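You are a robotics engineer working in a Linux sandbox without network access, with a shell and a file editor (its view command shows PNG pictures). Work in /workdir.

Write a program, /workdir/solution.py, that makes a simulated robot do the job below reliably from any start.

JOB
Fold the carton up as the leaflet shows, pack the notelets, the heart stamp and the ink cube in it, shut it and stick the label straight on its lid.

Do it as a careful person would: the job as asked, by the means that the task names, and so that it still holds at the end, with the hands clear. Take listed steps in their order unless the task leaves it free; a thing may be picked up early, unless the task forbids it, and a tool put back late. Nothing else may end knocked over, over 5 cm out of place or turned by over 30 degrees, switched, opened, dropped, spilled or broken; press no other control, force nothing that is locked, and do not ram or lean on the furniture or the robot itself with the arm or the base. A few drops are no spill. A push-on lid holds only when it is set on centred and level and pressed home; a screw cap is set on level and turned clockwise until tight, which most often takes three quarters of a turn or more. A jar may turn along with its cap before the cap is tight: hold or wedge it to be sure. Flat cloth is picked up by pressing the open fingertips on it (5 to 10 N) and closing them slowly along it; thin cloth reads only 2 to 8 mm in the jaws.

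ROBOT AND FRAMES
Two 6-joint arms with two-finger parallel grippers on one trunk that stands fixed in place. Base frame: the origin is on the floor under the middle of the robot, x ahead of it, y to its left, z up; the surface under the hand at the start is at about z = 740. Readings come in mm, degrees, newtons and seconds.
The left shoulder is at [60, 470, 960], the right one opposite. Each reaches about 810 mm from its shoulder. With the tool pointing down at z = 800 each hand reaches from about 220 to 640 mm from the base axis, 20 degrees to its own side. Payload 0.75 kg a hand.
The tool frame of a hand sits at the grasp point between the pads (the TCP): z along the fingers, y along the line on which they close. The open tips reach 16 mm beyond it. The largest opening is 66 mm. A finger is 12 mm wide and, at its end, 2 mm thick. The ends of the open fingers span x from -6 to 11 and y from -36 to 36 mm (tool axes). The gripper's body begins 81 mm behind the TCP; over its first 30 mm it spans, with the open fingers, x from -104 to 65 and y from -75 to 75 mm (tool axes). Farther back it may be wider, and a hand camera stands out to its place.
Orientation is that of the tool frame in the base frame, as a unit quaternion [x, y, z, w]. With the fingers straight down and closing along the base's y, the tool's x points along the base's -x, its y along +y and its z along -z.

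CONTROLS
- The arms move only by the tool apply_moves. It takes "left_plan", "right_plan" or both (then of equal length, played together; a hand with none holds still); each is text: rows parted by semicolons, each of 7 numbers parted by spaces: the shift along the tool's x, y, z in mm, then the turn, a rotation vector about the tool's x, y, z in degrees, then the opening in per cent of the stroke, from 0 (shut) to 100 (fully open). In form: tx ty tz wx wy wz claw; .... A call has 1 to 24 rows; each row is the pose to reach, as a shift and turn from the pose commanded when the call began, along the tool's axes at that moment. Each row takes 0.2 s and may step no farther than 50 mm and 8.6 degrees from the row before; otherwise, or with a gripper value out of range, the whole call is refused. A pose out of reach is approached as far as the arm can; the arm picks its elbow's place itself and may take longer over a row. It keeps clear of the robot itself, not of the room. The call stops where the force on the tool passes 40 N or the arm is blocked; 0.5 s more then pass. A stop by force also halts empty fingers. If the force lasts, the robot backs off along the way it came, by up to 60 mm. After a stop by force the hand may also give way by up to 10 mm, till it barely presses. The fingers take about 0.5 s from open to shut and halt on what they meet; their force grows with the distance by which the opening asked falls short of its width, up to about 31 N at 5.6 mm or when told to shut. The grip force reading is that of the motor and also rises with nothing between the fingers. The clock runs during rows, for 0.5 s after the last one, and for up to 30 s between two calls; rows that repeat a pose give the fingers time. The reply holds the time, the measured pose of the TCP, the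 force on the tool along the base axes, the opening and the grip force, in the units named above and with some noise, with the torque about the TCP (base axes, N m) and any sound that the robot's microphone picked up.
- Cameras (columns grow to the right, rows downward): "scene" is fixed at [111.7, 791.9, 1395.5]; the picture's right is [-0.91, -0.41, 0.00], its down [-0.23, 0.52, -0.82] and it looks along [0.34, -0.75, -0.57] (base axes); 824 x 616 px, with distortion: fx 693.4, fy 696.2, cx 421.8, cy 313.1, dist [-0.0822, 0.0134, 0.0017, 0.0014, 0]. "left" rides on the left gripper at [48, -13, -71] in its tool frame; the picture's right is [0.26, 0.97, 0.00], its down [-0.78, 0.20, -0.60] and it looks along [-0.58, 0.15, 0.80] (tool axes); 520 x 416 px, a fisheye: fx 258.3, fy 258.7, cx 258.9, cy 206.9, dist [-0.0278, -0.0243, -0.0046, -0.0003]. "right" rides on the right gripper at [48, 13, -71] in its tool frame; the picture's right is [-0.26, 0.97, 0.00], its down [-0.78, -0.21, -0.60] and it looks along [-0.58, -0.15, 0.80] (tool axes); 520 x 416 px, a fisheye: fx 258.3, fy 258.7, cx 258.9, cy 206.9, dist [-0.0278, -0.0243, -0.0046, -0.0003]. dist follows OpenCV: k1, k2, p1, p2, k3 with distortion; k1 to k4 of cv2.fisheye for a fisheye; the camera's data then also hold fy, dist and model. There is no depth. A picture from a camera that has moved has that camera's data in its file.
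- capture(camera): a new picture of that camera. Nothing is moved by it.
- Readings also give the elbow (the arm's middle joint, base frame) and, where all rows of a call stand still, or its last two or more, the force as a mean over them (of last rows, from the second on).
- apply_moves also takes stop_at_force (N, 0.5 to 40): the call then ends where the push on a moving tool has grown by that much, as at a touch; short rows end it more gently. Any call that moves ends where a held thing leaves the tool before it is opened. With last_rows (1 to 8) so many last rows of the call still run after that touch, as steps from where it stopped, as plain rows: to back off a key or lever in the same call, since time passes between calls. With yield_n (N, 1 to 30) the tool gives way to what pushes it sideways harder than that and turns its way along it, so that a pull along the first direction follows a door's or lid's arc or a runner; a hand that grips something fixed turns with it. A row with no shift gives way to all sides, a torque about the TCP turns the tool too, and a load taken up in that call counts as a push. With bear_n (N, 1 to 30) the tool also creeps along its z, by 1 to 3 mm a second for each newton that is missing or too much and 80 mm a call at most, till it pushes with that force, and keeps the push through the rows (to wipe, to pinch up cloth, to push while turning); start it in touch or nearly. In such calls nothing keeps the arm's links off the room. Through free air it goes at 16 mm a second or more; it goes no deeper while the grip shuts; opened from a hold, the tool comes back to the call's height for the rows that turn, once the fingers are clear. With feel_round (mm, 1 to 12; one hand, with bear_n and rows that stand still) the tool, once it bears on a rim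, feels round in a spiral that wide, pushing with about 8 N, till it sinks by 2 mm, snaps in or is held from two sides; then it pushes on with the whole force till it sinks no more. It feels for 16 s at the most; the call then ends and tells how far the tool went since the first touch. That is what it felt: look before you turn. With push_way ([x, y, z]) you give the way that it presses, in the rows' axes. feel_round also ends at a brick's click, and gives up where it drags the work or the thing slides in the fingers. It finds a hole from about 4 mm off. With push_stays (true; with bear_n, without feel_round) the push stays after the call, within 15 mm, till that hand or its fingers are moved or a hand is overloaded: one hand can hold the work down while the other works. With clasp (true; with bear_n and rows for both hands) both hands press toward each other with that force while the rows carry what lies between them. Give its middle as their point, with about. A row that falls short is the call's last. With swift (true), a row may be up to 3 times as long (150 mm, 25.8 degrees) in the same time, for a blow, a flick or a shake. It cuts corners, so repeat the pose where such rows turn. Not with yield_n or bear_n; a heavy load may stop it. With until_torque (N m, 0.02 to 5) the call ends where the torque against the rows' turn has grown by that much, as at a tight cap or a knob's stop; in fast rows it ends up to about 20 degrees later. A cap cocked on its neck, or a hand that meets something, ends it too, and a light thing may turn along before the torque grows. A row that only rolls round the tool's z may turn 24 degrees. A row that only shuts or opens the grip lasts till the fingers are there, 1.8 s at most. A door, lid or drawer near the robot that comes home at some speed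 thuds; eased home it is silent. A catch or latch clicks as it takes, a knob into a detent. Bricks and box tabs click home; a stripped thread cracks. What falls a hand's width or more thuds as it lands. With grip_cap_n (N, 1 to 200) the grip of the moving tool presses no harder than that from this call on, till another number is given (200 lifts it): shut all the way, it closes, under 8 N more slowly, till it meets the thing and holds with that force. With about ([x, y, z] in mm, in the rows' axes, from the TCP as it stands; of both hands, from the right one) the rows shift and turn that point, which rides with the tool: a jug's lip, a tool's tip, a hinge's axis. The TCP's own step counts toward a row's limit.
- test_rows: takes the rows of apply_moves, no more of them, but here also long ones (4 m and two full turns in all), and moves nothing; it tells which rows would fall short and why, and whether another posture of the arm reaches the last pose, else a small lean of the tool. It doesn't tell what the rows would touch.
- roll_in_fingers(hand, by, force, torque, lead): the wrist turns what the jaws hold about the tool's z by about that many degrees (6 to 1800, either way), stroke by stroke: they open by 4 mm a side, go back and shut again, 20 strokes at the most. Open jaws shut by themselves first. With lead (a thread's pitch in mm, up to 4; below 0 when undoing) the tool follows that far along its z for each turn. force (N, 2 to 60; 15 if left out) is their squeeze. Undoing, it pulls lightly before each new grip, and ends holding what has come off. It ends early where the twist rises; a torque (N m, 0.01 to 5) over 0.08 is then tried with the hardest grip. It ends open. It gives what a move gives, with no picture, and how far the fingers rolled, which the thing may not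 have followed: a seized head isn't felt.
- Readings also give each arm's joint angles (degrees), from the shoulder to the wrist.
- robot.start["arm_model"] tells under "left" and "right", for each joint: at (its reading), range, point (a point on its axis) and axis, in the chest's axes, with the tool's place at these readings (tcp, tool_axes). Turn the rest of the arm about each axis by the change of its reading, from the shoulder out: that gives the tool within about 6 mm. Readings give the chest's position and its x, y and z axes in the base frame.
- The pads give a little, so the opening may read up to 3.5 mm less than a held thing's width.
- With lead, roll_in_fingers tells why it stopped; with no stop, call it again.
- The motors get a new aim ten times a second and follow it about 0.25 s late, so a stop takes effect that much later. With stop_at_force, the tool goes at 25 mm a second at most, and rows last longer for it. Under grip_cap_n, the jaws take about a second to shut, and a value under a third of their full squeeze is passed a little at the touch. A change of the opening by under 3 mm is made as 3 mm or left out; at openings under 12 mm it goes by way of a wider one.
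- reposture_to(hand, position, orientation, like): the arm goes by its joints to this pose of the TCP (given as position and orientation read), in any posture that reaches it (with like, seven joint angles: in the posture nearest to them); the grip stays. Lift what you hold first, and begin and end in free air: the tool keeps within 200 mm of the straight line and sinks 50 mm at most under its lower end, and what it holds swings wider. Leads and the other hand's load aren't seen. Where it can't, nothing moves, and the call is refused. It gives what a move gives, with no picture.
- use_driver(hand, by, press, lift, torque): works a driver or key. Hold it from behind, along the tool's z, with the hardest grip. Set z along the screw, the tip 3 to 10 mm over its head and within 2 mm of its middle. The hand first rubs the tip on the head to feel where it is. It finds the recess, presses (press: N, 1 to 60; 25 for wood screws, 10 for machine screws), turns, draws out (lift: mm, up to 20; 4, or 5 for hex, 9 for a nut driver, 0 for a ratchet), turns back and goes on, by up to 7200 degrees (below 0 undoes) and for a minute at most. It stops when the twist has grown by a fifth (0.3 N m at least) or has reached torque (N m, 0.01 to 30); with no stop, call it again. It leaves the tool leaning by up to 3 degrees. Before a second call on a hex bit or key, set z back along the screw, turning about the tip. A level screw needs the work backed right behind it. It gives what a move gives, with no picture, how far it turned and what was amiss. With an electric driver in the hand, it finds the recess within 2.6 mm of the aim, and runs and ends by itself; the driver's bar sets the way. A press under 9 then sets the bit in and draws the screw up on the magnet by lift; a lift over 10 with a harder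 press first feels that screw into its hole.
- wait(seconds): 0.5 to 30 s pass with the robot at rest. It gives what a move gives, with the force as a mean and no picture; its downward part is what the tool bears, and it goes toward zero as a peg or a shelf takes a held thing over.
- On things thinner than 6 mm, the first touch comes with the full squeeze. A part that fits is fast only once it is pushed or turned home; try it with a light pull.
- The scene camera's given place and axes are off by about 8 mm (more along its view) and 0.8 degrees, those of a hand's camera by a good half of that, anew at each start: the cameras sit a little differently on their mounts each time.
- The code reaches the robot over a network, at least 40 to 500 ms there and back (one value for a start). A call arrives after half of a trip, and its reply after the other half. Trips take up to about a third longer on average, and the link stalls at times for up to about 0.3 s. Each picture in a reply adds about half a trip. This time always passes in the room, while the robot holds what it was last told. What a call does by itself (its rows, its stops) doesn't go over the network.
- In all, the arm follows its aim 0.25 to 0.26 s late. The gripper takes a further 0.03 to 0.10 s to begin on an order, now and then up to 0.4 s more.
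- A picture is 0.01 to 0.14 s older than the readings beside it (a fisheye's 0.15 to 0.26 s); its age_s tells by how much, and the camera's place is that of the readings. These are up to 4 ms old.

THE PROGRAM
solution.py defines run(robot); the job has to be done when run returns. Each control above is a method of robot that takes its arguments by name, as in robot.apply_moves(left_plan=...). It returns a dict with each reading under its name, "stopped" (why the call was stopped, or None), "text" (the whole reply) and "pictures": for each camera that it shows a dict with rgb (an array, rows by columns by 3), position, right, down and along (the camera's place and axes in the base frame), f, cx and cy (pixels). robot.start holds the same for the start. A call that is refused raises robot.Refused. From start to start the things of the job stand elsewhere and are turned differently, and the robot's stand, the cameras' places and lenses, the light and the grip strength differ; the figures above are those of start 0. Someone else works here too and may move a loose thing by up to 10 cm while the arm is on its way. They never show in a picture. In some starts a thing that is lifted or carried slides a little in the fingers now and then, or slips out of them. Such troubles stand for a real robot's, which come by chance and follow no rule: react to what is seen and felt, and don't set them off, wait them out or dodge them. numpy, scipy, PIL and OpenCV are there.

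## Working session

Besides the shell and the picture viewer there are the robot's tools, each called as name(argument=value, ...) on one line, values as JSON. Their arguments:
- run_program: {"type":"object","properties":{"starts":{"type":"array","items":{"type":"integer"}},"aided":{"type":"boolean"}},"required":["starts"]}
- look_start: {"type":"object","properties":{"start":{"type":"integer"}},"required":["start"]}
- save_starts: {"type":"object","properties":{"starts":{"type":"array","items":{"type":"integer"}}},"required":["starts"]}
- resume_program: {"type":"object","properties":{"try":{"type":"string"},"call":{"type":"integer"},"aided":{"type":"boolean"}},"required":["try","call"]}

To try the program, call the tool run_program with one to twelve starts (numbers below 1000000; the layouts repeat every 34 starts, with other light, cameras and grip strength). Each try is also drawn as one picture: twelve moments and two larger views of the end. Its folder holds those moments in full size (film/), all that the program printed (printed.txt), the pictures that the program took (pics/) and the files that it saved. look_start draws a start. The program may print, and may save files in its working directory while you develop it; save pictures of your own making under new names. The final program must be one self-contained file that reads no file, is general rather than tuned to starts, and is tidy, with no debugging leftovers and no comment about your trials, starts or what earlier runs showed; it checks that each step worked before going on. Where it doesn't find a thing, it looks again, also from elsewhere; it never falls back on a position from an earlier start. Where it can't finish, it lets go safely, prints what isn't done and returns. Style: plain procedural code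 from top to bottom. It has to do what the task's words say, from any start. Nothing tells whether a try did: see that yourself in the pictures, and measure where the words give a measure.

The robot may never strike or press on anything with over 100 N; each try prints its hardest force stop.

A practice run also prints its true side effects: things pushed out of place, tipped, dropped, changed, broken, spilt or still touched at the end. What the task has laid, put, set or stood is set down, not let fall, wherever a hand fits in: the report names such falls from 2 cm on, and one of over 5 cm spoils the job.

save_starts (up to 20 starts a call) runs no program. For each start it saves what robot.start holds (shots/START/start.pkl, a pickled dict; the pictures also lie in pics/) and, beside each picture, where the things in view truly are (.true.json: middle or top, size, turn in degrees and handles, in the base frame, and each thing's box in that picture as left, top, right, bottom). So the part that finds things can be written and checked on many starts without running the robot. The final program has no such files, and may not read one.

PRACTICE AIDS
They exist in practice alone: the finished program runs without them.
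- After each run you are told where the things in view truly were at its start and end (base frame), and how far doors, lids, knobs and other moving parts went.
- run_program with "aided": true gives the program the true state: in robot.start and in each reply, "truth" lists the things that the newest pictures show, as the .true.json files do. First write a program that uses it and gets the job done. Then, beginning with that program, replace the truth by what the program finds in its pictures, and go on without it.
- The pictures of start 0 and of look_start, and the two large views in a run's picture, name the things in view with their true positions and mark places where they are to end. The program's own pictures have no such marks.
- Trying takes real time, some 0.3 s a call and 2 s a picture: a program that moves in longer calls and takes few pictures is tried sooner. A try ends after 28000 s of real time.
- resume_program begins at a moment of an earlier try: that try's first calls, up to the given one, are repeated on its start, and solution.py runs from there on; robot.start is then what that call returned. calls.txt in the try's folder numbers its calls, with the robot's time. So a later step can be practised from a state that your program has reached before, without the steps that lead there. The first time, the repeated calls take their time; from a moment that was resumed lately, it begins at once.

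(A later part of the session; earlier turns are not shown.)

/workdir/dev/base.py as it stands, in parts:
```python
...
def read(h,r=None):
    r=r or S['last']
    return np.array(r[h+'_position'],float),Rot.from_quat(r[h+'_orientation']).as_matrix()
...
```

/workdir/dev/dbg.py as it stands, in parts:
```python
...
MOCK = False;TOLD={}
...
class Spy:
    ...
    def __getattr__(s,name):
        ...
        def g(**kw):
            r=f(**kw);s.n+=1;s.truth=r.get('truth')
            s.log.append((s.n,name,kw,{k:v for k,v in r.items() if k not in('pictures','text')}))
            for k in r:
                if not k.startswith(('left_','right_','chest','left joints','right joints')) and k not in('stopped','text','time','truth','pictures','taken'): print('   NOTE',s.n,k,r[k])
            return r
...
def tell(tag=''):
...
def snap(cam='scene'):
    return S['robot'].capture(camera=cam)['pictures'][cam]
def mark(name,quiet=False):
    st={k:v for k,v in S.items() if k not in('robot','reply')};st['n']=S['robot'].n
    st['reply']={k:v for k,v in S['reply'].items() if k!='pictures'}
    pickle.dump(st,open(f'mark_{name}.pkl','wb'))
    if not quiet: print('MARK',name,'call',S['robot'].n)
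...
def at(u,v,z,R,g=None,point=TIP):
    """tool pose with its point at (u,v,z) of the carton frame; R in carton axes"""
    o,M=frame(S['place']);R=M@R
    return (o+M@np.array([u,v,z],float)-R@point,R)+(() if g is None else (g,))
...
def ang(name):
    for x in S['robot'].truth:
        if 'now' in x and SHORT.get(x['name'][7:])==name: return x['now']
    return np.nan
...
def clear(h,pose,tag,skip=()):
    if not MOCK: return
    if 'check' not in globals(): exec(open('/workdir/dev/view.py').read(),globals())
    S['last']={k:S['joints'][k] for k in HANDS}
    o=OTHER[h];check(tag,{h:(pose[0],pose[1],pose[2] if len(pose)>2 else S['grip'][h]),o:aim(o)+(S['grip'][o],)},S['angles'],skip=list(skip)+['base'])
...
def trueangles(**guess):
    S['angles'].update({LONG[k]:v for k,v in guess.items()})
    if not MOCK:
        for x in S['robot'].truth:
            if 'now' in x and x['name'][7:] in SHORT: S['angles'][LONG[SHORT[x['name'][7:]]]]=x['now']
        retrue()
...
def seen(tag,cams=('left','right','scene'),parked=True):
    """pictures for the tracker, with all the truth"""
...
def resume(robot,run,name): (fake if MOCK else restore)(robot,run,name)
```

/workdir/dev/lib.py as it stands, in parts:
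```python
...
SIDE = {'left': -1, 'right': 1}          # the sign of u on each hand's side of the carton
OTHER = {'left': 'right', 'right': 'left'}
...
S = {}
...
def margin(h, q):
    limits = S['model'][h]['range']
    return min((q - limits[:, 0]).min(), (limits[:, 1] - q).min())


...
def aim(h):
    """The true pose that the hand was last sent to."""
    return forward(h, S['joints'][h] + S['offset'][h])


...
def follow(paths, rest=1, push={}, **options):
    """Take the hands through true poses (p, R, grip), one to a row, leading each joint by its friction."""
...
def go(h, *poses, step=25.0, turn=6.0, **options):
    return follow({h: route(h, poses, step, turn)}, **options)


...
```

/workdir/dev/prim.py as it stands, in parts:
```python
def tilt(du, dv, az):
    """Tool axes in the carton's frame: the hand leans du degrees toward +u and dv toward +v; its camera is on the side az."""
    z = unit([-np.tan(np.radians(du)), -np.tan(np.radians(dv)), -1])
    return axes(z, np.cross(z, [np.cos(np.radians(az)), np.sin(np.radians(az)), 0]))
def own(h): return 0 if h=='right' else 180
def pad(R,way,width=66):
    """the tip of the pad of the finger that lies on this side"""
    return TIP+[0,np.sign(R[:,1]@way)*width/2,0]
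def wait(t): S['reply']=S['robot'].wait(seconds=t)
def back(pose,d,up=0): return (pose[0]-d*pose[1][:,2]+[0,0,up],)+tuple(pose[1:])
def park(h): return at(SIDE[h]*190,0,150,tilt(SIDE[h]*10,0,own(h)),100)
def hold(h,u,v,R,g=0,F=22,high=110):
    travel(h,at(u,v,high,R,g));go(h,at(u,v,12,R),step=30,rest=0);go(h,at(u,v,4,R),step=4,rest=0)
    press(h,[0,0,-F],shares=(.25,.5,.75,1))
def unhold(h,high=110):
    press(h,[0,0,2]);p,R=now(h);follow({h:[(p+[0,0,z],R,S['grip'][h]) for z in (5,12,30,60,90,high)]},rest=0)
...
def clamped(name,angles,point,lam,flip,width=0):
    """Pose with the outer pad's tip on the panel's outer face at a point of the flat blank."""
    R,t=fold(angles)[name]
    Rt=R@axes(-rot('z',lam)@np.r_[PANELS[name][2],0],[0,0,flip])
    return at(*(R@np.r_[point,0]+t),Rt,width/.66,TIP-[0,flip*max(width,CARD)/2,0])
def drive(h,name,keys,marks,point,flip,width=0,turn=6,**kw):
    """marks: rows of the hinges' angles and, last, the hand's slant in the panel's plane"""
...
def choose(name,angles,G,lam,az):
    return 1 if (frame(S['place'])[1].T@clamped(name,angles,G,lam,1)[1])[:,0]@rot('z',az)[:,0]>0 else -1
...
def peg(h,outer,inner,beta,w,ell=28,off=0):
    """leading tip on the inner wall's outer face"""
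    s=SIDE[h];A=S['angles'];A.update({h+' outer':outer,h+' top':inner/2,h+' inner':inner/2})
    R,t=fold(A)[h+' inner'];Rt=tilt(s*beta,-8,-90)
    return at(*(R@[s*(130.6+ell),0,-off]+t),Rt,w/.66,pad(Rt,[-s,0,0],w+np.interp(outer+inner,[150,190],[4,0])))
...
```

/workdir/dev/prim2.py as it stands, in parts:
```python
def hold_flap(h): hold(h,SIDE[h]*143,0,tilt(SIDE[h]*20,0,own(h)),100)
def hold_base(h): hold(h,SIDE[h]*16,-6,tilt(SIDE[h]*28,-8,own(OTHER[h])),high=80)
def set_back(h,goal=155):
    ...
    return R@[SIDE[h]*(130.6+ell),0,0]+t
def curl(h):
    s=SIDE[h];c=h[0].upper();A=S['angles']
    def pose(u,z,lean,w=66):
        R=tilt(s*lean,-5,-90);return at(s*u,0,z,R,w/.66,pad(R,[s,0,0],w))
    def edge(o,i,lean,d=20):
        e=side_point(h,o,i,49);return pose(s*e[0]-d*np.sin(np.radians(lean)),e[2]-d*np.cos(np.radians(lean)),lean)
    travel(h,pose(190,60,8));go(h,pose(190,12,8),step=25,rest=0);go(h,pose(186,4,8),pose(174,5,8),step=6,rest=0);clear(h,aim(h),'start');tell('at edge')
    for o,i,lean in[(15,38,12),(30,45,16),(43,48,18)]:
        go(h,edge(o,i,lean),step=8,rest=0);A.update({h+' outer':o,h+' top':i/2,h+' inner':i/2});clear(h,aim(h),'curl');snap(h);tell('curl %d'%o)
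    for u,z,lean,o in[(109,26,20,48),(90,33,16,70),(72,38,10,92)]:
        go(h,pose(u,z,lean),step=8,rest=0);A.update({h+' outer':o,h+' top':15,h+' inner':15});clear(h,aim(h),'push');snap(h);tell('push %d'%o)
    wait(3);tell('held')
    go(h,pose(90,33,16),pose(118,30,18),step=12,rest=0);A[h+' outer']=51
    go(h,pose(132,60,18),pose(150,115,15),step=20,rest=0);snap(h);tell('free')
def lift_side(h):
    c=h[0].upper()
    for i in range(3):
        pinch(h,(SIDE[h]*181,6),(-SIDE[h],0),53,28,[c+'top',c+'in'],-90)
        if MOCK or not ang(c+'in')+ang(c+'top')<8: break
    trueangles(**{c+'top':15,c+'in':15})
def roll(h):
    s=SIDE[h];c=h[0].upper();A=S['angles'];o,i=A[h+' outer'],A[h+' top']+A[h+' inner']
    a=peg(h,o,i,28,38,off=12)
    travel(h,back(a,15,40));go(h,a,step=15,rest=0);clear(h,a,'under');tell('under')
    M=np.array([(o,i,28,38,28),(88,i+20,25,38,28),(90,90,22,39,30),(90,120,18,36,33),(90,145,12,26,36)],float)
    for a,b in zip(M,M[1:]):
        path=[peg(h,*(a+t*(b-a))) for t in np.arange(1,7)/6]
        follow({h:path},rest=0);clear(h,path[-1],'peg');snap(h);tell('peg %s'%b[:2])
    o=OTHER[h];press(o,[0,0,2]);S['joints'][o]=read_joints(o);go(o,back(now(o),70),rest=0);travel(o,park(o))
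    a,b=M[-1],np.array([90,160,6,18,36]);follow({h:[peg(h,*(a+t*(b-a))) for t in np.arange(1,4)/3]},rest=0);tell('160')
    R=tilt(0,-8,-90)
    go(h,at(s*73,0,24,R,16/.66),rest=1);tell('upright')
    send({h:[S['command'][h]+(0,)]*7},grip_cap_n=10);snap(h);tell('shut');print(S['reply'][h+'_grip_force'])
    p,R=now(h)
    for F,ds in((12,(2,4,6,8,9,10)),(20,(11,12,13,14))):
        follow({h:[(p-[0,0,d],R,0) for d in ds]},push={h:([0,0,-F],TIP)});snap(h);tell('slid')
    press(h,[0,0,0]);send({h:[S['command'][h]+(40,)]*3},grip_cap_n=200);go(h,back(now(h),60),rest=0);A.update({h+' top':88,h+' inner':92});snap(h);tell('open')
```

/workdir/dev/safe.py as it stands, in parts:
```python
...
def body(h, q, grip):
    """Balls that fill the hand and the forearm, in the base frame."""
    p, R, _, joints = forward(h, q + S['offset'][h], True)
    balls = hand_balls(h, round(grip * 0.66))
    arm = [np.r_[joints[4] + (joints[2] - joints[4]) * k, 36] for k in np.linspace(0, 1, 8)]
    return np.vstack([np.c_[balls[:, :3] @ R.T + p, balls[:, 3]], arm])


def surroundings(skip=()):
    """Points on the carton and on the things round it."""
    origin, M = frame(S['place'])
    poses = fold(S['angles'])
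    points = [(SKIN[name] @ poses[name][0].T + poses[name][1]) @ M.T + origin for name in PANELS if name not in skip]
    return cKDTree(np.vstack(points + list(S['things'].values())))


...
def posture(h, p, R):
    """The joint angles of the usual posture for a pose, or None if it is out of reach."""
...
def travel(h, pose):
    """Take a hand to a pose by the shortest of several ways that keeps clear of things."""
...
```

```bash
cd /workdir/runs; for r in 024 025 026; do echo == $r; grep "Rin\|Rtop\|^roll\|^closed" ${r}_start11/printed.txt | cut -c1-150 | head -20; done; grep -l "Rtop\|Ltop" 0[012]*/printed.txt | tr '\n' ' '; cd 035_start11; ls pics/*.png | sed -n '22,45p' | tr '\n' ' '
```

```text
== 024
[227] over | B=51 Lbe=69 Lfe=69 Ltop=1 Rin=16 Rout=50 | [351  10 741] -92 t0 | L[-85.5   9.5  59.7] e[0.3 0.1 0.2] w66
[229] on | B=51 F=66 Lbe=69 Lfe=69 Ltop=1 Rin=16 | [351  10 741] -92 t0 | L[-87.1   7.2  49.1] e[-1.3 -2.3 -2.4] w66
[230] pull | B=63 Lbe=62 Lfe=69 Lout=0 Ltop=1 Rin=16 Rwing=1 | [352   7 741] -90 t0 | L[-90.   -0.9  45.4] e[-4.2 -1.2 -4.1] w61
[231] pull | Lbe=54 Lfe=69 Lout=4 Ltop=1 Rfe=73 Rin=16 Rwing=1 | [356  -2 746] -83 t4 | L[-89.5  -4.   39.8] e[-3.6 -4.  -4.9] w39
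[232] pull | Lbe=54 Lfe=69 Lout=7 Ltop=1 Rfe=73 Rin=16 Rwing=1 | [357  -4 750] -83 t7 | L[-89.8  -5.2  32.8] e[-3.9 -5.2 -4.5] w21
[235] peg [88. 40. 25. 38. 27.] | Lbe=46 Lfe=69 Lwing=-1 Lout=1 Ltop=1 Rfe=84 Rin=61 Rwing=1 Rout=80 Rtop=8 | [359  -5 741] -83 t0 | L[-89.8  -5.7  31
[237] peg [90. 90. 22. 35. 26.] | Lbe=47 Lfe=69 Lwing=-1 Lout=1 Ltop=1 Rbe=89 Rfe=86 Rin=69 Rout=82 Rtop=55 | [360  -4 741] -82 t0 | L[-89.8  -5.8  30
[239] peg [ 90. 120.  18.  31.  28.] | Lbe=47 Lfe=69 Lwing=-1 Lout=1 Ltop=1 Rbe=89 Rfe=88 Rin=90 Rout=86 Rtop=51 | [360  -4 741] -82 t0 | L[-89.8  -5.
[241] peg [ 90. 150.  10.  20.  32.] | Lbe=47 Lfe=69 Lwing=-1 Lout=1 Ltop=1 Rbe=89 Rfe=88 Rin=100 Rout=87 Rtop=48 | [360  -4 741] -82 t0 | L[-89.5  -6
[243] peg [ 90. 172.   2.  10.  33.] | Lbe=42 Lfe=69 Lout=2 Ltop=1 Rbe=89 Rfe=88 Rin=106 Rout=88 Rtop=45 | [366  -8 743] -78 t2 | L[-89.5  -6.4  30.1]
[245] shut | Lbe=42 Lfe=69 Lout=2 Ltop=1 Rbe=89 Rfe=88 Rin=108 Rout=88 Rtop=44 | [365  -8 744] -78 t2 | L[-90.   -6.2  30.2] e[-4.1 -6.2 -7.1] w21 R[7
== 025
closed out [180.2   1.9  -0.8] in [122.7   1.8   0.6] w 57.5 gf 8.5 [1.1, 0.0]
roll out [174.3   0.5  23.6] in [128.5  -0.7   1. ] w 51.0 gf 8.8 [5.0, 25.5]
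[203] pinched | Lfe=69 Rbe=67 Rfe=66 Rin=11 | [363  12 741] -93 t0 | R[159.3   1.5  90.3] e[-0.7 -1.   0.4] w66
[212] shut | B=55 F=70 Lbe=69 Rin=31 Rout=8 Rtop=12 | [362  11 741] -93 t0 | L[-14.1  -0.6   3.1] e[-0.5 -1.5 -2.9] w0 R[145.9  -2.9  29.2] e[-1.4 -2.
[216] held | B=52 F=65 Rbe=91 Rfe=92 Rin=6 Rout=91 Rtop=-1 | [362  11 741] -93 t0 | L[-14.3  -0.7   2.9] e[-0.7 -1.6 -3.2] w0 R[72.9 -3.  79.7] e[ 2.7
[219] free | Rbe=69 Rfe=69 Rin=13 Rtop=1 | [362  11 741] -93 t0 | L[-15.2  -0.    2.9] e[-0.7 -1.6 -3.2] w0
[229] peg [88. 40. 25. 38. 28.] | Rbe=90 Rin=20 Rtop=6 | [358  14 741] -96 t0 | L[-84.2  22.7  27.3] e[-1.1 -0.8 -0.4] w1 R[78.9  0.9 71.8] e[0.6 0.9 
[230] peg [90. 90. 22. 39. 30.] | Rfe=90 Rin=34 Rtop=45 | [358  14 741] -96 t0 | L[-84.3  22.6  27.3] e[-1.2 -0.9 -0.4] w1 R[61.3  1.8 51.4] e[0.5 1.8
[231] peg [ 90. 120.  18.  36.  33.] | Rin=44 Rtop=70 | [358  14 741] -96 t0 | L[-84.2  22.6  27.3] e[-1.1 -0.9 -0.4] w1 R[58.5  1.5 36.2] e[-1.1  1.5
[232] peg [ 90. 145.  12.  26.  36.] | Rin=74 | [358  15 741] -96 t0 | L[-84.4  22.3  27.3] e[-1.3 -1.1 -0.4] w1 R[60.7  1.1 24.6] e[-1.7  1.1  4.1] w
[233] peg [ 90. 165.   6.  14.  36.] | Rin=103 Rout=89 Rtop=67 | [358  15 741] -96 t0 | L[-84.7  22.3  27.2] e[-1.6 -1.1 -0.5] w1 R[67.4  1.3 18.8] e[
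[235] shut | Rin=109 Rtop=72 | [360  13 743] -94 t2 | L[-85.3  22.5  27.3] e[-2.2 -1.  -0.4] w1 R[70.2  6.1 23. ] e[-2.8  6.1  6. ] w6
== 026
[225] shut | B=51 Lbe=69 Lfe=69 Rin=13 | [362  10 741] -93 t1 | L[-82.7  41.3  35.5] e[0.5 1.2 0.7] w1
[230] peg [88. 40. 25. 38. 28.] | Lbe=67 Rbe=80 Rfe=69 Rin=92 Rtop=12 | [367   9 742] -90 t1 | L[-85.1  20.1  25.2] e[-1.2 -0.1 -0.2] w1 R[80.7  1.2 7
[231] peg [90. 90. 22. 39. 30.] | Rbe=85 Rfe=91 Rin=110 | [368   9 741] -90 t0 | L[-85.2  20.2  25.5] e[-1.3 -0.   0.1] w1 R[56.1  1.8 59.2] e[-4.6  1
[232] peg [ 90. 120.  18.  36.  33.] | Rbe=125 Rfe=106 Rtop=10 | [368  10 741] -90 t0 | L[-86.3  20.7  25.2] e[-2.4  0.5 -0.2] w1 R[48.   2.3 57.9] e[
[234] peg [ 90. 165.   6.  14.  36.] | Rbe=90 Rfe=87 Rin=156 Rout=28 | [368  10 741] -90 t0 | L[-86.2  20.6  25.3] e[-2.4  0.3 -0.1] w1 R[68.1  1.4 18
[236] shut | Rin=150 Rout=11 Rtop=6 | [371   9 742] -88 t1 | L[-86.7  20.8  25.3] e[-2.8  0.5 -0.1] w1 R[75.9  5.9 20.7] e[2.9 5.9 3.7] w1
[246] push | Rin=153 Rtop=2 | [378   8 741] -92 t0 | L[-23.9 -51.7  41.3] e[1.  0.3 3.3] w0 R[85.5  3.8 16.6] e[ 9.4  6.3 -3.9] w0
[253] full | Rin=155 | [394   7 741] -100 t0 | L[-35.2 -26.6  41.6] e[-10.2  25.4   3.5] w0 R[84.5  9.7 15.2] e[-0.5  2.4  4.4] w0
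007_start11/printed.txt 012_start11/printed.txt 013_start11/printed.txt 014_start11/printed.txt 015_start11/printed.txt 018_start11/printed.txt 020_start11/printed.txt 021_start11/printed.txt 022_start11/printed.txt 023_start11/printed.txt 024_start11/printed.txt 025_start11/printed.txt 026_start11/printed.txt 027_start11/printed.txt 028_start11/printed.txt 029_start11/printed.txt pics/287_right.png pics/289_right.png pics/291_right.png pics/293_right.png pics/295_right.png pics/297_right.png pics/301_right.png pics/308_left.png pics/309_right.png pics/310_scene.png pics/329_left.png pics/331_left.png pics/333_left.png pics/335_left.png pics/337_left.png pics/339_left.png pics/344_left.png pics/346_left.png pics/347_scene.png pics/351_left.png pics/353_left.png pics/355_left.png pics/357_left.png pics/365_left.png 
```

```bash
cd /workdir/dev; python3 - <<'E'
s=open('prim2.py').read()
a=s.index('def curl(h):');b=s.index('def lift_side')
s=s[:a]+'''def curl(h):
    s=SIDE[h];c=h[0].upper();A=S['angles'];keys=[h+' outer',h+' top',h+' inner'];G=(s*156,0)
    def pose(u,z,lean,w=40):
        R=tilt(s*lean,0,-90);return at(s*u,0,z,R,w/.66,pad(R,[s,0,0],w))
    travel(h,pose(192,60,8));go(h,pose(192,12,8),step=25,rest=0)
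    A.update(zip(keys,(0,12,58)));flip=choose(keys[2],A,G,0,-90)
    go(h,pose(188,3,8),pose(178,2,8),pose(160,10,13),clamped(keys[2],A,G,0,flip,40),step=7,rest=0);clear(h,aim(h),'curled');snap(h);tell('curled')
    follow({h:[clamped(keys[2],A,G,0,flip,x) for x in (32,24,16,8,0)]},grip_cap_n=14,rest=3);snap(h);tell('shut')
    drive(h,keys[2],keys,[(0,12,58,0),(45,10,25,0),(93,3,4,0)],G,flip,rest=0);snap(h)
    wait(3);tell('held')
    drive(h,keys[2],keys,[(93,3,4,0),(60,4,10,0)],G,flip)
    p,R=aim(h);go(h,(p,R,30),rest=2,grip_cap_n=200);go(h,back((p,R),45),rest=0);A.update(zip(keys,(52,2,12)));snap(h);tell('free')
'''+s[b:]
s=s.replace("a=peg(h,o,i,28,38,off=12)","a=peg(h,o,i,32,38,off=16)").replace("M=np.array([(o,i,28,38,28),(88,i+20,25,38,28),(90,90,22,39,30),(90,120,18,36,33),(90,145,12,26,36)],float)","M=np.array([(o,i,32,38,24),(88,40,25,38,24),(90,90,22,39,29),(90,120,18,36,33),(90,145,12,26,36)],float)")
open('prim2.py','w').write(s)
s=open('dbg.py').read()
s=s.replace("'pictures','taken')","'pictures','taken','stops so far')")
open('dbg.py','w').write(s)
E
cat > e21.py <<'E'
def run(robot):
    resume(robot,'035_start11','ears')
    lift_side('right');curl('right');unhold('left');seen('r_up')
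    hold_base('right');lift_side('left');curl('left');travel('left',park('left'));seen('l_up',('left','scene'),False);mark('up')
    roll('left');seen('l_in')
    hold_base('left');roll('right');seen('r_in');mark('rolled')
E
./b e21.py 11 200 | grep  "TRAVEL\|^start\|^curl\|^under\|inner \[\|Err\|Fail\|line" | sed 's/| . lim [0-9]* plat [0-9]* table 4. out .*| hands/| hands/'
```

```text
curled | R lim 41 plat 109 table 67 out 187 q107 27 32 24 right inner:1 | hands 171
right inner [45. 10. 25.  0.] | R lim 42 plat 123 table 111 out 130 q98 9 46 43 | hands 147
right inner [93.  3.  4.  0.] | R lim 26 plat 130 table 126 out 71 q65 -5 79 59 | hands 58
right inner [60.  4. 10.  0.] | R lim 44 plat 127 table 116 out 120 q101 16 42 37 | hands 153
curled | L lim 42 plat 113 table 67 out 187 q110 29 32 18 left inner:1 | hands 100
left inner [45. 10. 25.  0.] | L lim 44 plat 126 table 111 out 130 q102 10 45 39 | hands 93
left inner [93.  3.  4.  0.] | L lim 29 plat 131 table 126 out 71 q71 -6 76 57 | hands 43
left inner [60.  4. 10.  0.] | L lim 45 plat 129 table 116 out 120 q104 17 41 32 | hands 104
under | L lim 50 plat 105 table 74 out 227 q125 67 23 -24 | hands 146
under | R lim 49 plat 101 table 74 out 227 q123 66 21 -19 | hands 146
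start 11 time 204 calls 127
```

resume_program(try="035_start11", call=231, aided=true)

```text
start 11: the program ran to its end; ended at 627 s after 127 calls; force stops 1, the hardest at 40 N; side effects: none; picture: runs/036_start11/film.png
truly, at the start (base frame, mm): carton middle [362.0, 33.0, 741.0], turned -90.0 degrees; notelets middle [407.0, -319.0, 755.0], turned -87.0 degrees; carton inside top [366.0, 33.0, 742.0], turned -90.0 degrees; heart stamp middle [497.0, -330.0, 757.0], turned -98.0 degrees; ink cube middle [577.0, -316.0, 755.0], turned -85.0 degrees; label middle [378.0, 384.0, 815.0], turned -123.0 degrees; carton left outer wall middle [362.0, 134.0, 741.0], turned to -0.0 degrees (shut 90.0, open 0.0); carton left front ear middle [292.0, 126.0, 741.0], turned to -0.0 degrees (shut 90.0, open 0.0); carton left wall top middle [362.0, 162.0, 741.0], turned to -0.0 degrees (shut 90.0, open 0.0); carton front wall middle [291.0, 33.0, 741.0], turned to 0.0 degrees (shut 90.0, open 0.0); carton left inner wall middle [362.0, 188.0, 741.0], turned to -0.0 degrees (shut 90.0, open 0.0); carton left back ear middle [431.0, 126.0, 741.0], turned to 0.0 degrees (shut 90.0, open 0.0); carton back wall middle [433.0, 33.0, 741.0], turned to -0.0 degrees (shut 90.0, open 0.0); carton right front ear middle [292.0, -60.0, 741.0], turned to -0.0 degrees (shut 90.0, open 0.0); carton left lid wing middle [504.0, 119.0, 741.0], turned to 0.0 degrees (shut 90.0, open 0.0); carton right outer wall middle [362.0, -68.0, 741.0], turned to -0.0 degrees (shut 90.0, open 0.0)
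truly, at the end (base frame, mm): carton middle [340.0, 3.0, 743.0], turned -92.0 degrees; notelets middle [407.0, -319.0, 755.0], turned -87.0 degrees; carton inside top [344.0, 3.0, 744.0], turned -92.0 degrees; heart stamp middle [497.0, -330.0, 757.0], turned -98.0 degrees; ink cube middle [577.0, -316.0, 755.0], turned -85.0 degrees; label middle [378.0, 384.0, 815.0], turned -123.0 degrees; carton right lid wing middle [412.0, -84.0, 831.0], turned to 3.4 degrees (shut 90.0, open 0.0); carton left lid wing middle [419.0, 87.0, 826.0], turned to -0.7 degrees (shut 90.0, open 0.0); carton right inner wall middle [334.0, -151.0, 746.0], turned to 13.7 degrees (shut 90.0, open 0.0); carton right wall top middle [335.0, -125.0, 741.0], turned to 1.0 degrees (shut 90.0, open 0.0); carton right back ear middle [364.0, -75.0, 768.0], turned to 78.8 degrees (shut 90.0, open 0.0); carton right front ear middle [310.0, -73.0, 768.0], turned to 78.1 degrees (shut 90.0, open 0.0); carton left inner wall middle [346.0, 158.0, 743.0], turned to 6.1 degrees (shut 90.0, open 0.0); carton right outer wall middle [336.0, -98.0, 743.0], turned to -4.5 degrees (shut 90.0, open 0.0); carton left wall top middle [345.0, 131.0, 741.0], turned to -0.8 degrees (shut 90.0, open 0.0); carton left front ear middle [316.0, 83.0, 765.0], turned to 75.3 degrees (shut 90.0, open 0.0)
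truly, parts that move: carton left outer wall turns from 90 (shut) to 0 (open) degrees: -0 at the start, -11.2 to 7 on the way, 0.5 at the end; carton left front ear turns from 90 (shut) to 0 (open) degrees: -0 at the start, -39.2 to 145 on the way, 75.3 at the end; carton left wall top turns from 90 (shut) to 0 (open) degrees: -0 at the start, -2 to 9 on the way, -0.8 at the end; carton front wall turns from 90 (shut) to 0 (open) degrees: 0 at the start, 0 to 155.9 on the way, 89.8 at the end; carton left inner wall turns from 90 (shut) to 0 (open) degrees: -0 at the start, -0.1 to 8.8 on the way, 6.1 at the end; carton left back ear turns from 90 (shut) to 0 (open) degrees: 0 at the start, -68 to 149.8 on the way, 86.7 at the end; carton back wall turns from 90 (shut) to 0 (open) degrees: -0 at the start, -0 to 110.4 on the way, 89.7 at the end; carton right front ear turns from 90 (shut) to 0 (open) degrees: -0 at the start, -37 to 144.6 on the way, 78.1 at the end
 e[ 5.5 -4.6 -3.9] w0
[297] peg [ 90. 120.] |  | [346   8 741] -90 t0 | L[-59.3   1.   34.1] e[0.3 1.  2.3] w35 R[16.5 -6.   2.4] e[ 5.5 -4.6 -3.9] w0
[299] peg [ 90. 145.] | F=85 Lbe=89 | [346   8 741] -90 t0 | L[-62.6   0.8  22.5] e[-0.2  0.8  2. ] w26 R[16.6 -6.   2.4] e[ 5.6 -4.6 -3.9] w0
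[304] 160 |  | [345   5 743] -89 t1 | L[-66.6   0.4  20. ] e[0.2 0.4 2.9] w18
[305] upright |  | [345   5 743] -89 t1 | L[-71.7   0.2  26.4] e[1.3 0.2 2.4] w15
[307] shut |  | [345   4 743] -89 t1 | L[-71.7   0.1  26.9] e[1.3 0.1 2.9] w1
33.0
[309] slid | B=92 F=83 Lbe=93 Lfe=87 | [345   4 742] -89 t1 | L[-68.4  -0.9  24. ] e[ 3.4 -1.1  7.1] w1
[311] slid | Lbe=96 Lfe=90 | [345   4 741] -89 t0 | L[-66.3  -0.3  23.9] e[ 5.4 -0.5 11. ] w1
[315] open | B=90 Lbe=87 Lfe=84 | [344   2 743] -90 t1 | L[-68.2  -8.1  84.2] e[-0.7  1.1  0.6] w27
[321] l_in | Rout=-5 | [344   2 743] -90 t1 |
   NOTE 328 stopped in row 4 (right hand) the force on the tool passed its limit at 40 N (the readings are from after the stop); the commanded pose is now the measured one
HALT right stopped in row 4 (right hand): the force on the tool passed its limit at 40 N (the readings are from after the stop); the commanded pose is now the measured one []
[328] under | Lfe=75 Rout=-0 | [342   4 741] -91 t0 | L[-21.   -9.9   2.3] e[-5.3 -5.3 -4.7] w0 R[183.4   0.3  11.4] e[-0.  0.  0.] w37
[330] peg [88. 40.] |  | [342   4 741] -91 t0 | L[-20.9  -9.9   2.5] e[-5.2 -5.3 -4.5] w0 R[80.3 -3.2 65.1] e[-0.4 -3.2 -0.8] w38
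[332] peg [90. 90.] |  | [342   4 741] -91 t0 | L[-20.8  -9.8   2.6] e[-5.1 -5.2 -4.4] w0 R[63.4 -1.7 47.1] e[ 1.7 -1.7 -0.4] w38
[334] peg [ 90. 120.] |  | [342   4 741] -91 t0 | L[-20.8  -9.8   2.7] e[-5.1 -5.2 -4.3] w0 R[61.  -1.3 31.3] e[ 1.4 -1.3 -0.5] w35
[336] peg [ 90. 145.] |  | [342   4 741] -91 t0 | L[-20.7  -9.8   2.7] e[-5.  -5.2 -4.3] w0 R[63.6 -1.8 20.6] e[ 1.2 -1.8  0.2] w26
[341] 160 | Rfe=82 Rout=-5 | [342   4 743] -91 t1 | R[67.4 -1.9 17. ] e[ 0.6 -1.9 -0.1] w17
[342] upright |  | [342   4 743] -91 t1 | R[74.7 -2.4 23.7] e[ 1.7 -2.4 -0.3] w17
[344] shut | Rbe=84 | [342   5 743] -91 t1 | R[73.9 -2.  24.3] e[ 0.9 -2.   0.3] w1
13.3
[346] slid | B=92 F=90 Rbe=79 Rfe=78 Rout=0 | [341   3 741] -92 t0 | R[79.6 -4.2 11. ] e[ 5.6 -2.2 -3.4] w2
[348] slid | F=92 | [341   3 741] -92 t0 | R[79.8 -4.2  4.9] e[ 5.9 -2.2 -5.5] w2
[352] open | B=90 F=90 Rout=-4 | [340   3 743] -92 t1 | R[ 80.2 -15.6  61.7] e[ 1.3 -2.  -2.2] w26
[358] r_in |  | [340   3 743] -92 t1 |
MARK rolled call 358
```

```bash
cd /workdir/runs/036_start11; cat > /workdir/dev/log <<'E'
#!/bin/bash
# log RUN from to: the printed lines without the holder
sed 's/ [RL]\[-\?14[0-9]\.[^]]*\] e\[[^]]*\] w6[56]//; s/ [RL]\[ *-\?[12][0-9]\.[0-9]* *-[0-9.]* *[0-3]\.[0-9]* *\] e\[[^]]*\] w0//' /workdir/runs/$1/printed.txt | sed -n "${2:-1},${3:-999}p" | cut -c1-${4:-150}
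E
chmod +x /workdir/dev/log; /workdir/dev/log 036_start11 1 24; ls pics/*.png | head -8
```

```text
closed out [179.9  -0.6  -0.8] in [125.2  -0.6   0.7] w 54.7 gf 10.1 [1.6, 1.1]
roll out [174.   -0.2  23.3] in [127.9   1.6   0.9] w 51.3 gf 8.3 [6.0, 25.8]
[239] pinched | Lbe=87 Lfe=84 Rbe=87 Rfe=84 Rin=11 Rwing=3 | [349  13 742] -90 t1 | R[154.4  -2.2  89.8] e[ 0.8 -1.6 -0.1] w66
[243] curled | Lin=9 Lout=7 Ltop=9 Rin=28 Rout=-73 Rtop=10 | [350  22 789] -90 t25 | R[124.8   2.   31.1] e[ 3.7  2.  -1.1] w40
[245] shut | Lin=1 Lout=4 Ltop=0 Rin=15 Rout=-22 Rtop=2 | [349  13 749] -90 t5 | R[140.9  -0.1  26.6] e[ 1.7 -0.1  1. ] w3
[248] held | B=88 | [349  13 749] -90 t5 | R[67.1 -1.2 81.7] e[-1.  -1.2  1.1] w0
[252] free |  | [349  13 749] -90 t5 |
[260] r_up |  | [349  13 750] -90 t5 |
closed out [-181.2    1.    -1.5] in [-133.4    0.6   -0.1] w 47.9 gf 9.1 [-0.7, 0.8]
roll out [-172.8    0.6   19.1] in [-133.5    1.4    0.5] w 43.5 gf 0.1 [-2.0, 7.0]
[273] pinched | F=88 Lin=6 Rfe=78 Rout=0 | [346   9 741] -90 t0 | L[-156.9    1.3   90.7] e[ 0.5 -0.5  1.6] w66
[277] curled | Lout=0 | [346   9 741] -90 t0 | L[-120.3   -1.5   34.5] e[ 0.8 -1.5  2.3] w40
[279] shut |  | [346   9 741] -90 t0 | L[-137.6   -0.8   28.1] e[ 1.6 -0.8  2.5] w0
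[282] held | lid=-40 | [346   8 741] -90 t0 | L[-68.    0.3  82.1] e[0.1 0.3 1.5] w0
[286] free |  | [346   8 741] -90 t0 |
[289] l_up |  | [346   8 741] -90 t0 |
MARK up call 289
[291] under |  | [346   8 741] -90 t0 | L[-153.6   -0.6   54.3] e[-0.1 -0.6  2.3] w38
[293] peg [88. 40.] |  | [346   8 741] -90 t0 | L[-81.2   0.9  68.4] e[-0.4  0.9  2.5] w38
[295] peg [90. 90.] |  | [346   8 741] -90 t0 | L[-62.5  -0.1  50.4] e[-0.7 -0.1  3. ] w38
[297] peg [ 90. 120.] |  | [346   8 741] -90 t0 | L[-59.3   1.   34.1] e[0.3 1.  2.3] w35
[299] peg [ 90. 145.] | F=85 Lbe=89 | [346   8 741] -90 t0 | L[-62.6   0.8  22.5] e[-0.2  0.8  2. ] w26
[304] 160 |  | [345   5 743] -89 t1 | L[-66.6   0.4  20. ] e[0.2 0.4 2.9] w18
[305] upright |  | [345   5 743] -89 t1 | L[-71.7   0.2  26.4] e[1.3 0.2 2.4] w15
pics/275_scene.png
pics/288_right.png
pics/290_right.png
pics/292_right.png
pics/297_right.png
pics/304_left.png
pics/305_right.png
pics/306_scene.png
```

```bash
cd /workdir/dev; python3 - <<'E'
s=open('prim2.py').read()
s=s.replace("go(h,pose(188,3,8),pose(178,2,8),pose(160,10,13),clamped(keys[2],A,G,0,flip,40),step=7,rest=0)","go(h,pose(189,2,9),pose(177,2,9),pose(166,20,12),pose(150,35,15),pose(139,38,17),clamped(keys[2],A,G,0,flip,40),step=6,rest=0)")
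open('prim2.py','w').write(s)
E
cat > e21.py <<'E'
def must(ok):
    if not MOCK and not ok: raise SystemExit
def run(robot):
    resume(robot,'035_start11','ears')
    unhold('left');hold_base('left');lift_side('right');curl('right');unhold('left',70);seen('r_up');must(ang('Rout')>40)
    hold_base('right');lift_side('left');curl('left');travel('left',park('left'));seen('l_up',('left','scene'),False);mark('up');must(ang('Lout')>40)
    roll('left');seen('l_in')
    hold_base('left');roll('right');seen('r_in');mark('rolled')
E
./b e21.py 11 200 | grep  "TRAVEL\|^start\|Err\|Fail\|line" | sed 's/| . lim [0-9]* plat [0-9]* table 4. out .*| hands/| hands/'
```

```text
start 11 time 226 calls 135
```

resume_program(try="035_start11", call=231, aided=true)

```text
start 11: the program ran to its end; ended at 554 s after 66 calls; force stops 0; side effects: stationery box is still touched; stationery box right inner is still touched; picture: runs/037_start11/film.png
truly, at the start (base frame, mm): carton middle [362.0, 33.0, 741.0], turned -90.0 degrees; notelets middle [407.0, -319.0, 755.0], turned -87.0 degrees; carton inside top [366.0, 33.0, 742.0], turned -90.0 degrees; heart stamp middle [497.0, -330.0, 757.0], turned -98.0 degrees; ink cube middle [577.0, -316.0, 755.0], turned -85.0 degrees; label middle [378.0, 384.0, 815.0], turned -123.0 degrees; carton left outer wall middle [362.0, 134.0, 741.0], turned to -0.0 degrees (shut 90.0, open 0.0); carton left front ear middle [292.0, 126.0, 741.0], turned to -0.0 degrees (shut 90.0, open 0.0); carton left wall top middle [362.0, 162.0, 741.0], turned to -0.0 degrees (shut 90.0, open 0.0); carton front wall middle [291.0, 33.0, 741.0], turned to 0.0 degrees (shut 90.0, open 0.0); carton left inner wall middle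 [362.0, 188.0, 741.0], turned to -0.0 degrees (shut 90.0, open 0.0); carton left back ear middle [431.0, 126.0, 741.0], turned to 0.0 degrees (shut 90.0, open 0.0); carton back wall middle [433.0, 33.0, 741.0], turned to -0.0 degrees (shut 90.0, open 0.0); carton right front ear middle [292.0, -60.0, 741.0], turned to -0.0 degrees (shut 90.0, open 0.0); carton left lid wing middle [504.0, 119.0, 741.0], turned to 0.0 degrees (shut 90.0, open 0.0); carton right outer wall middle [362.0, -68.0, 741.0], turned to -0.0 degrees (shut 90.0, open 0.0)
truly, at the end (base frame, mm): carton middle [339.0, 10.0, 741.0], turned -89.0 degrees; notelets middle [407.0, -319.0, 755.0], turned -87.0 degrees; carton inside top [343.0, 10.0, 742.0], turned -89.0 degrees; heart stamp middle [497.0, -330.0, 757.0], turned -98.0 degrees; ink cube middle [577.0, -316.0, 755.0], turned -85.0 degrees; label middle [378.0, 384.0, 815.0], turned -123.0 degrees; carton front wall middle [288.0, 10.0, 765.0], turned to 79.8 degrees (shut 90.0, open 0.0); carton right front ear middle [308.0, -66.0, 767.0], turned to 81.8 degrees (shut 90.0, open 0.0); carton right back ear middle [366.0, -64.0, 765.0], turned to 86.5 degrees (shut 90.0, open 0.0); carton back wall middle [385.0, 11.0, 766.0], turned to 88.7 degrees (shut 90.0, open 0.0); carton right outer wall middle [339.0, -84.0, 758.0], turned to 43.6 degrees (shut 90.0, open 0.0); carton right wall top middle [340.0, -103.0, 777.0], turned to 1.0 degrees (shut 90.0, open 0.0); carton left front ear middle [307.0, 86.0, 767.0], turned to 84.2 degrees (shut 90.0, open 0.0); carton right inner wall middle [340.0, -116.0, 801.0], turned to 18.8 degrees (shut 90.0, open 0.0); carton left back ear middle [365.0, 85.0, 765.0], turned to 86.8 degrees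 (shut 90.0, open 0.0); carton lid middle [415.0, 11.0, 825.0], turned to -40.1 degrees (shut 90.0, open 0.0)
truly, parts that move: carton left outer wall turns from 90 (shut) to 0 (open) degrees: -0 at the start, -0.7 to 90.5 on the way, 54.8 at the end; carton left front ear turns from 90 (shut) to 0 (open) degrees: -0 at the start, -0 to 90.1 on the way, 84.2 at the end; carton left wall top turns from 90 (shut) to 0 (open) degrees: -0 at the start, -1.4 to 17.1 on the way, 4.9 at the end; carton front wall turns from 90 (shut) to 0 (open) degrees: 0 at the start, 0 to 88.1 on the way, 79.8 at the end; carton left inner wall turns from 90 (shut) to 0 (open) degrees: -0 at the start, -0 to 37.9 on the way, 13.7 at the end; carton left back ear turns from 90 (shut) to 0 (open) degrees: 0 at the start, 0 to 90 on the way, 86.8 at the end; carton back wall turns from 90 (shut) to 0 (open) degrees: -0 at the start, -0 to 92.3 on the way, 88.7 at the end; carton right front ear turns from 90 (shut) to 0 (open) degrees: -0 at the start, -0 to 90.5 on the way, 81.8 at the end
closed out [180.3   5.1  -1. ] in [126.2   4.7   0.6] w 54.1 gf 9.4 [1.3, 1.0]
roll out [174.2   5.2  22.9] in [127.9   5.9   0.8] w 51.3 gf 7.4 [6.1, 25.3]
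[246] pinched | B=90 F=87 Lbe=87 Lfe=73 Rbe=86 Rfe=84 Rin=10 Rwing=4 | [347  15 741] -90 t0 | L[-17.4  -9.8   2. ] e[-5.5 -6.3 -4.9] w0 R[154.6   3.3  89.7] e[ 0.7 -0.7 -0.1] w66
[250] curled | Rin=36 Rout=13 Rtop=10 | [347  15 741] -90 t0 | L[-17.6  -9.8   2. ] e[-5.7 -6.3 -4.9] w0 R[121.7   0.4  33.1] e[0.6 0.4 0.9] w40
[252] shut | Lfe=69 Rin=45 Rout=11 Rtop=12 | [346  14 741] -91 t0 | L[-17.1 -10.5   2.1] e[-5.2 -7.  -4.8] w0 R[136.2  -2.   26.9] e[-3.  -2.   1.3] w1
[255] held | Rbe=90 Rfe=90 Rin=8 Rout=90 Rtop=0 | [346  13 743] -90 t2 | L[-16.6 -10.3   3.4] e[-4.8 -6.8 -3.5] w0 R[71.2 -1.7 75.5] e[ 3.1 -1.7 -5.1] w1
[259] free | Rfe=84 Rin=18 | [345  13 741] -92 t0 | L[-16.7 -11.9   1.9] e[-4.8 -8.4 -5. ] w0
[268] r_up | Rbe=87 Rout=49 | [344  14 741] -92 t0 |
closed out [-180.8    4.5   -1.4] in [-132.9    3.4   -0.2] w 47.9 gf 9.4 [-0.7, 0.8]
roll out [-171.9    3.6   19.1] in [-132.6    4.4    0.5] w 43.5 gf 0.1 [-1.4, 6.2]
[281] pinched | Lin=7 Rfe=82 Rout=45 | [342   9 741] -91 t0 | L[-156.8    4.3   90.5] e[0.7 0.1 1.3] w66 R[17.  -6.7  2.5] e[ 5.5 -4.  -3.1] w0
[285] curled | Lin=28 Lout=15 Ltop=17 | [342   9 741] -91 t0 | L[-120.9    0.4   34.1] e[0.1 0.4 1.9] w40 R[17.  -6.7  2.7] e[ 5.5 -3.9 -3. ] w0
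[287] shut | Lin=38 | [341  10 741] -91 t0 | L[-135.2   -2.2   27.9] e[ 4.  -2.2  2.3] w1 R[16.8 -7.6  2.5] e[ 5.3 -4.8 -3.2] w0
[290] held | F=80 Lbe=90 Lfe=90 Lin=7 Lout=90 Ltop=2 | [340  10 743] -91 t2 | L[-71.8  -2.4  74.6] e[-3.7 -2.4 -6. ] w1 R[16.1 -7.8  4.1] e[ 4.6 -5.  -1.6] w0
[294] free | Lfe=84 Lin=14 Ltop=5 | [339  10 741] -89 t0 | R[16.7 -9.3  2.5] e[ 5.2 -6.5 -3.2] w0
[297] l_up | Lbe=87 lid=-40 | [339  10 741] -89 t0 | R[17.5 -6.7  2.5] e[ 5.1 -6.6 -3.2] w0
MARK up call 297
```

```bash
cd /workdir/dev; cat > t1.py <<'E'
def run(robot):
    resume(robot,'035_start11','ears');S['place']=np.array([352,10,-90.])
    unhold('left');travel('left',park('left'))
    rec=[];f0=follow
    def spy(paths,**kw):
        r=f0(paths,**kw)
        if 'right' in paths:
            for p,R,g in paths['right'][::2]:
                q=posture('right',p,R)
                if q is not None: rec.append(body('right',q,g))
        return r
    globals()['follow']=spy;globals()['clear']=lambda *a:0;globals()['tell']=lambda *a:0
    lift_side('right');curl('right');A=S['angles']
    M=np.array([(50,14,32,38,24),(88,40,25,38,24),(90,90,22,39,29),(90,120,18,36,33),(90,145,12,26,36)],float)
    for m in M: p,R,g=peg('right',*m);rec.append(body('right',posture('right',p,R),g))
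    W=np.vstack(rec);W=W[(W[:,1]>-90)]
    trees=[]
    for o,t,i in((0,0,0),(52,2,15),(90,88,92)):
        A.update({'right outer':0,'right top':0,'right inner':0,'left outer':o,'left top':t,'left inner':i,'lid':-36});trees.append(surroundings(['base']))
    res=[]
    import itertools
    for u,v,du,dv,az in itertools.product((0,10,20),(-15,0,12),(16,22,28),(-16,-8,0),(-50,-30,0,25,180,-150,-90)):
        p,R,g=at(-u,v,2,tilt(-du,dv,az),0);q=posture('left',p,R)
        if q is None: continue
        B=body('left',q,0);d1=min((t.query(B[:,:3])[0]-B[:,3]).min() for t in trees);d2=(cdist(B[:,:3],W[:,:3])-B[:,3:]-W[:,3]).min()
        res.append((round(min(d1,d2)),round(d1),round(d2),u,v,du,dv,az,round(margin('left',q)),round(q[4])))
    for r in sorted(res)[::-1][:14]: print(r)
E
./b t1.py 11 15
```

```text
(6, 6, 9, 10, 12, 16, -16, -30, 29, 27)
(5, 5, 17, 20, 12, 16, -16, -30, 30, 26)
(5, 5, 12, 20, 0, 16, -16, -30, 31, 25)
(5, 5, 8, 20, 12, 16, -8, -50, 29, 33)
(4, 6, 4, 10, 0, 16, -16, -30, 30, 26)
(4, 5, 4, 20, -15, 16, 0, -50, 29, 38)
(4, 4, 20, 20, -15, 16, -8, 25, 7, 30)
(4, 4, 12, 10, -15, 16, -8, 25, 5, 31)
(4, 4, 6, 10, 0, 16, -8, -30, 28, 33)
(4, 4, 5, 10, 12, 16, 0, -30, 25, 42)
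(4, 4, 5, 10, 12, 16, -8, -30, 27, 34)
(4, 4, 4, 0, -15, 16, -8, 25, 4, 32)
(3, 3, 32, 20, -15, 22, -8, 25, 19, 22)
(3, 3, 15, 20, 12, 16, 0, -30, 26, 41)
start 11 time 44 calls 24
```

```bash
cd /workdir/dev; python3 - <<'E'
s=open('t1.py').read()
s=s.replace("((0,0,0),(52,2,15),(90,88,92))","((0,0,0),(44,2,8),(90,88,92))")
s=s.replace("d1=min((t.query(B[:,:3])[0]-B[:,3]).min() for t in trees)","ds=[round((t.query(B[:,:3])[0]-B[:,3]).min()) for t in trees];d1=min(ds)").replace("round(d1),round(d2),u","ds,round(d2),u").replace("(0,10,20),(-15,0,12),(16,22,28),(-16,-8,0),(-50,-30,0,25,180,-150,-90)","(10,20,30),(-10,0,10),(8,13,18,23),(-16,-8,0),(-70,-50,-30,0,25)")
open('t1.py','w').write(s)
E
./b t1.py 11 15
```

```text
(12, [15, 15, 15], 12, 10, 0, 18, -8, -30, 29, 30)
(12, [15, 12, 15], 13, 10, 0, 18, 0, -30, 27, 39)
(11, [23, 16, 17], 11, 10, 10, 18, -8, -30, 28, 31)
(11, [20, 11, 11], 16, 30, 10, 13, -8, 0, 29, 35)
(11, [17, 12, 11], 16, 30, -10, 13, 0, 0, 29, 41)
(11, [17, 11, 11], 17, 30, 0, 13, -8, 0, 30, 34)
(11, [14, 14, 14], 11, 20, 10, 13, -16, -30, 29, 30)
(11, [14, 14, 14], 11, 10, 10, 18, -16, -30, 30, 24)
(11, [14, 12, 14], 11, 10, -10, 18, 0, -30, 28, 37)
(11, [12, 12, 11], 17, 30, 0, 13, 0, 0, 28, 42)
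(11, [11, 11, 11], 19, 30, -10, 13, -8, 0, 30, 33)
(11, [11, 11, 11], 13, 30, 0, 8, -16, 0, 13, 35)
(11, [11, 11, 11], 11, 20, -10, 13, -8, 0, 29, 34)
(10, [19, 10, 18], 12, 20, 10, 13, -16, 0, 18, 30)
start 11 time 44 calls 24
```

```bash
cd /workdir/dev; python3 - <<'E'
s=open('prim2.py').read()
s=s.replace("hold(h,SIDE[h]*16,-6,tilt(SIDE[h]*28,-8,own(OTHER[h])),high=80)","hold(h,SIDE[h]*11,3,tilt(SIDE[h]*18,-6,-90-SIDE[h]*64),high=80,F=20);snap(OTHER[h]);trueangles();tell('holding')")
s=s.replace("[(93,3,4,0),(60,4,10,0)],G,flip)","[(93,3,4,0),(41,3,6,0)],G,flip,turn=8)").replace("A.update(zip(keys,(52,2,12)))","A.update(zip(keys,(45,2,10)))")
s=s.replace("[(0,12,58,0),(45,10,25,0),(93,3,4,0)]","[(8,11,48,0),(45,8,22,0),(93,3,4,0)]").replace("A.update(zip(keys,(0,12,58)))","A.update(zip(keys,(8,11,48)))").replace("pose(150,35,15),pose(139,38,17)","pose(151,36,16),pose(143,39,19)")
open('prim2.py','w').write(s)
E
cat > e21.py <<'E'
def must(ok):
    if not MOCK and not ok: raise SystemExit
def run(robot):
    resume(robot,'035_start11','ears');A=S['angles']
    unhold('left');hold_base('left');lift_side('right');curl('right');unhold('left',70);seen('r_up');must(A['right outer']>35)
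    hold_base('right');lift_side('left');curl('left');travel('left',park('left'));seen('l_up',('left','scene'),False);mark('up');must(A['left outer']>35)
    roll('left');seen('l_in');must(A['left top']>80)
    hold_base('left');roll('right');seen('r_in');mark('rolled')
E
./b e21.py 11 200 | grep  "TRAVEL\|^start\|Err\|Fail\|line\|under" | sed 's/| . lim [0-9]* plat [0-9]* table 4. out .*| hands/| hands/'
```

```text
under | L lim 49 plat 103 table 65 out 236 q126 71 23 -29 | hands 132
[299] under |  | [362  33 741] -90 t0 | L[-161.2    0.    43.1] e[-0.  0. -0.] w38 R[11.  3.  4.] e[ 0. -0. -0.] w0
under | R lim 48 plat 98 table 65 out 236 q124 71 21 -25 | hands 132
[335] under |  | [362  33 741] -90 t0 | L[-11.   3.   4.] e[-0. -0. -0.] w0 R[161.2   0.   43.1] e[-0. -0. -0.] w38
start 11 time 220 calls 133
```

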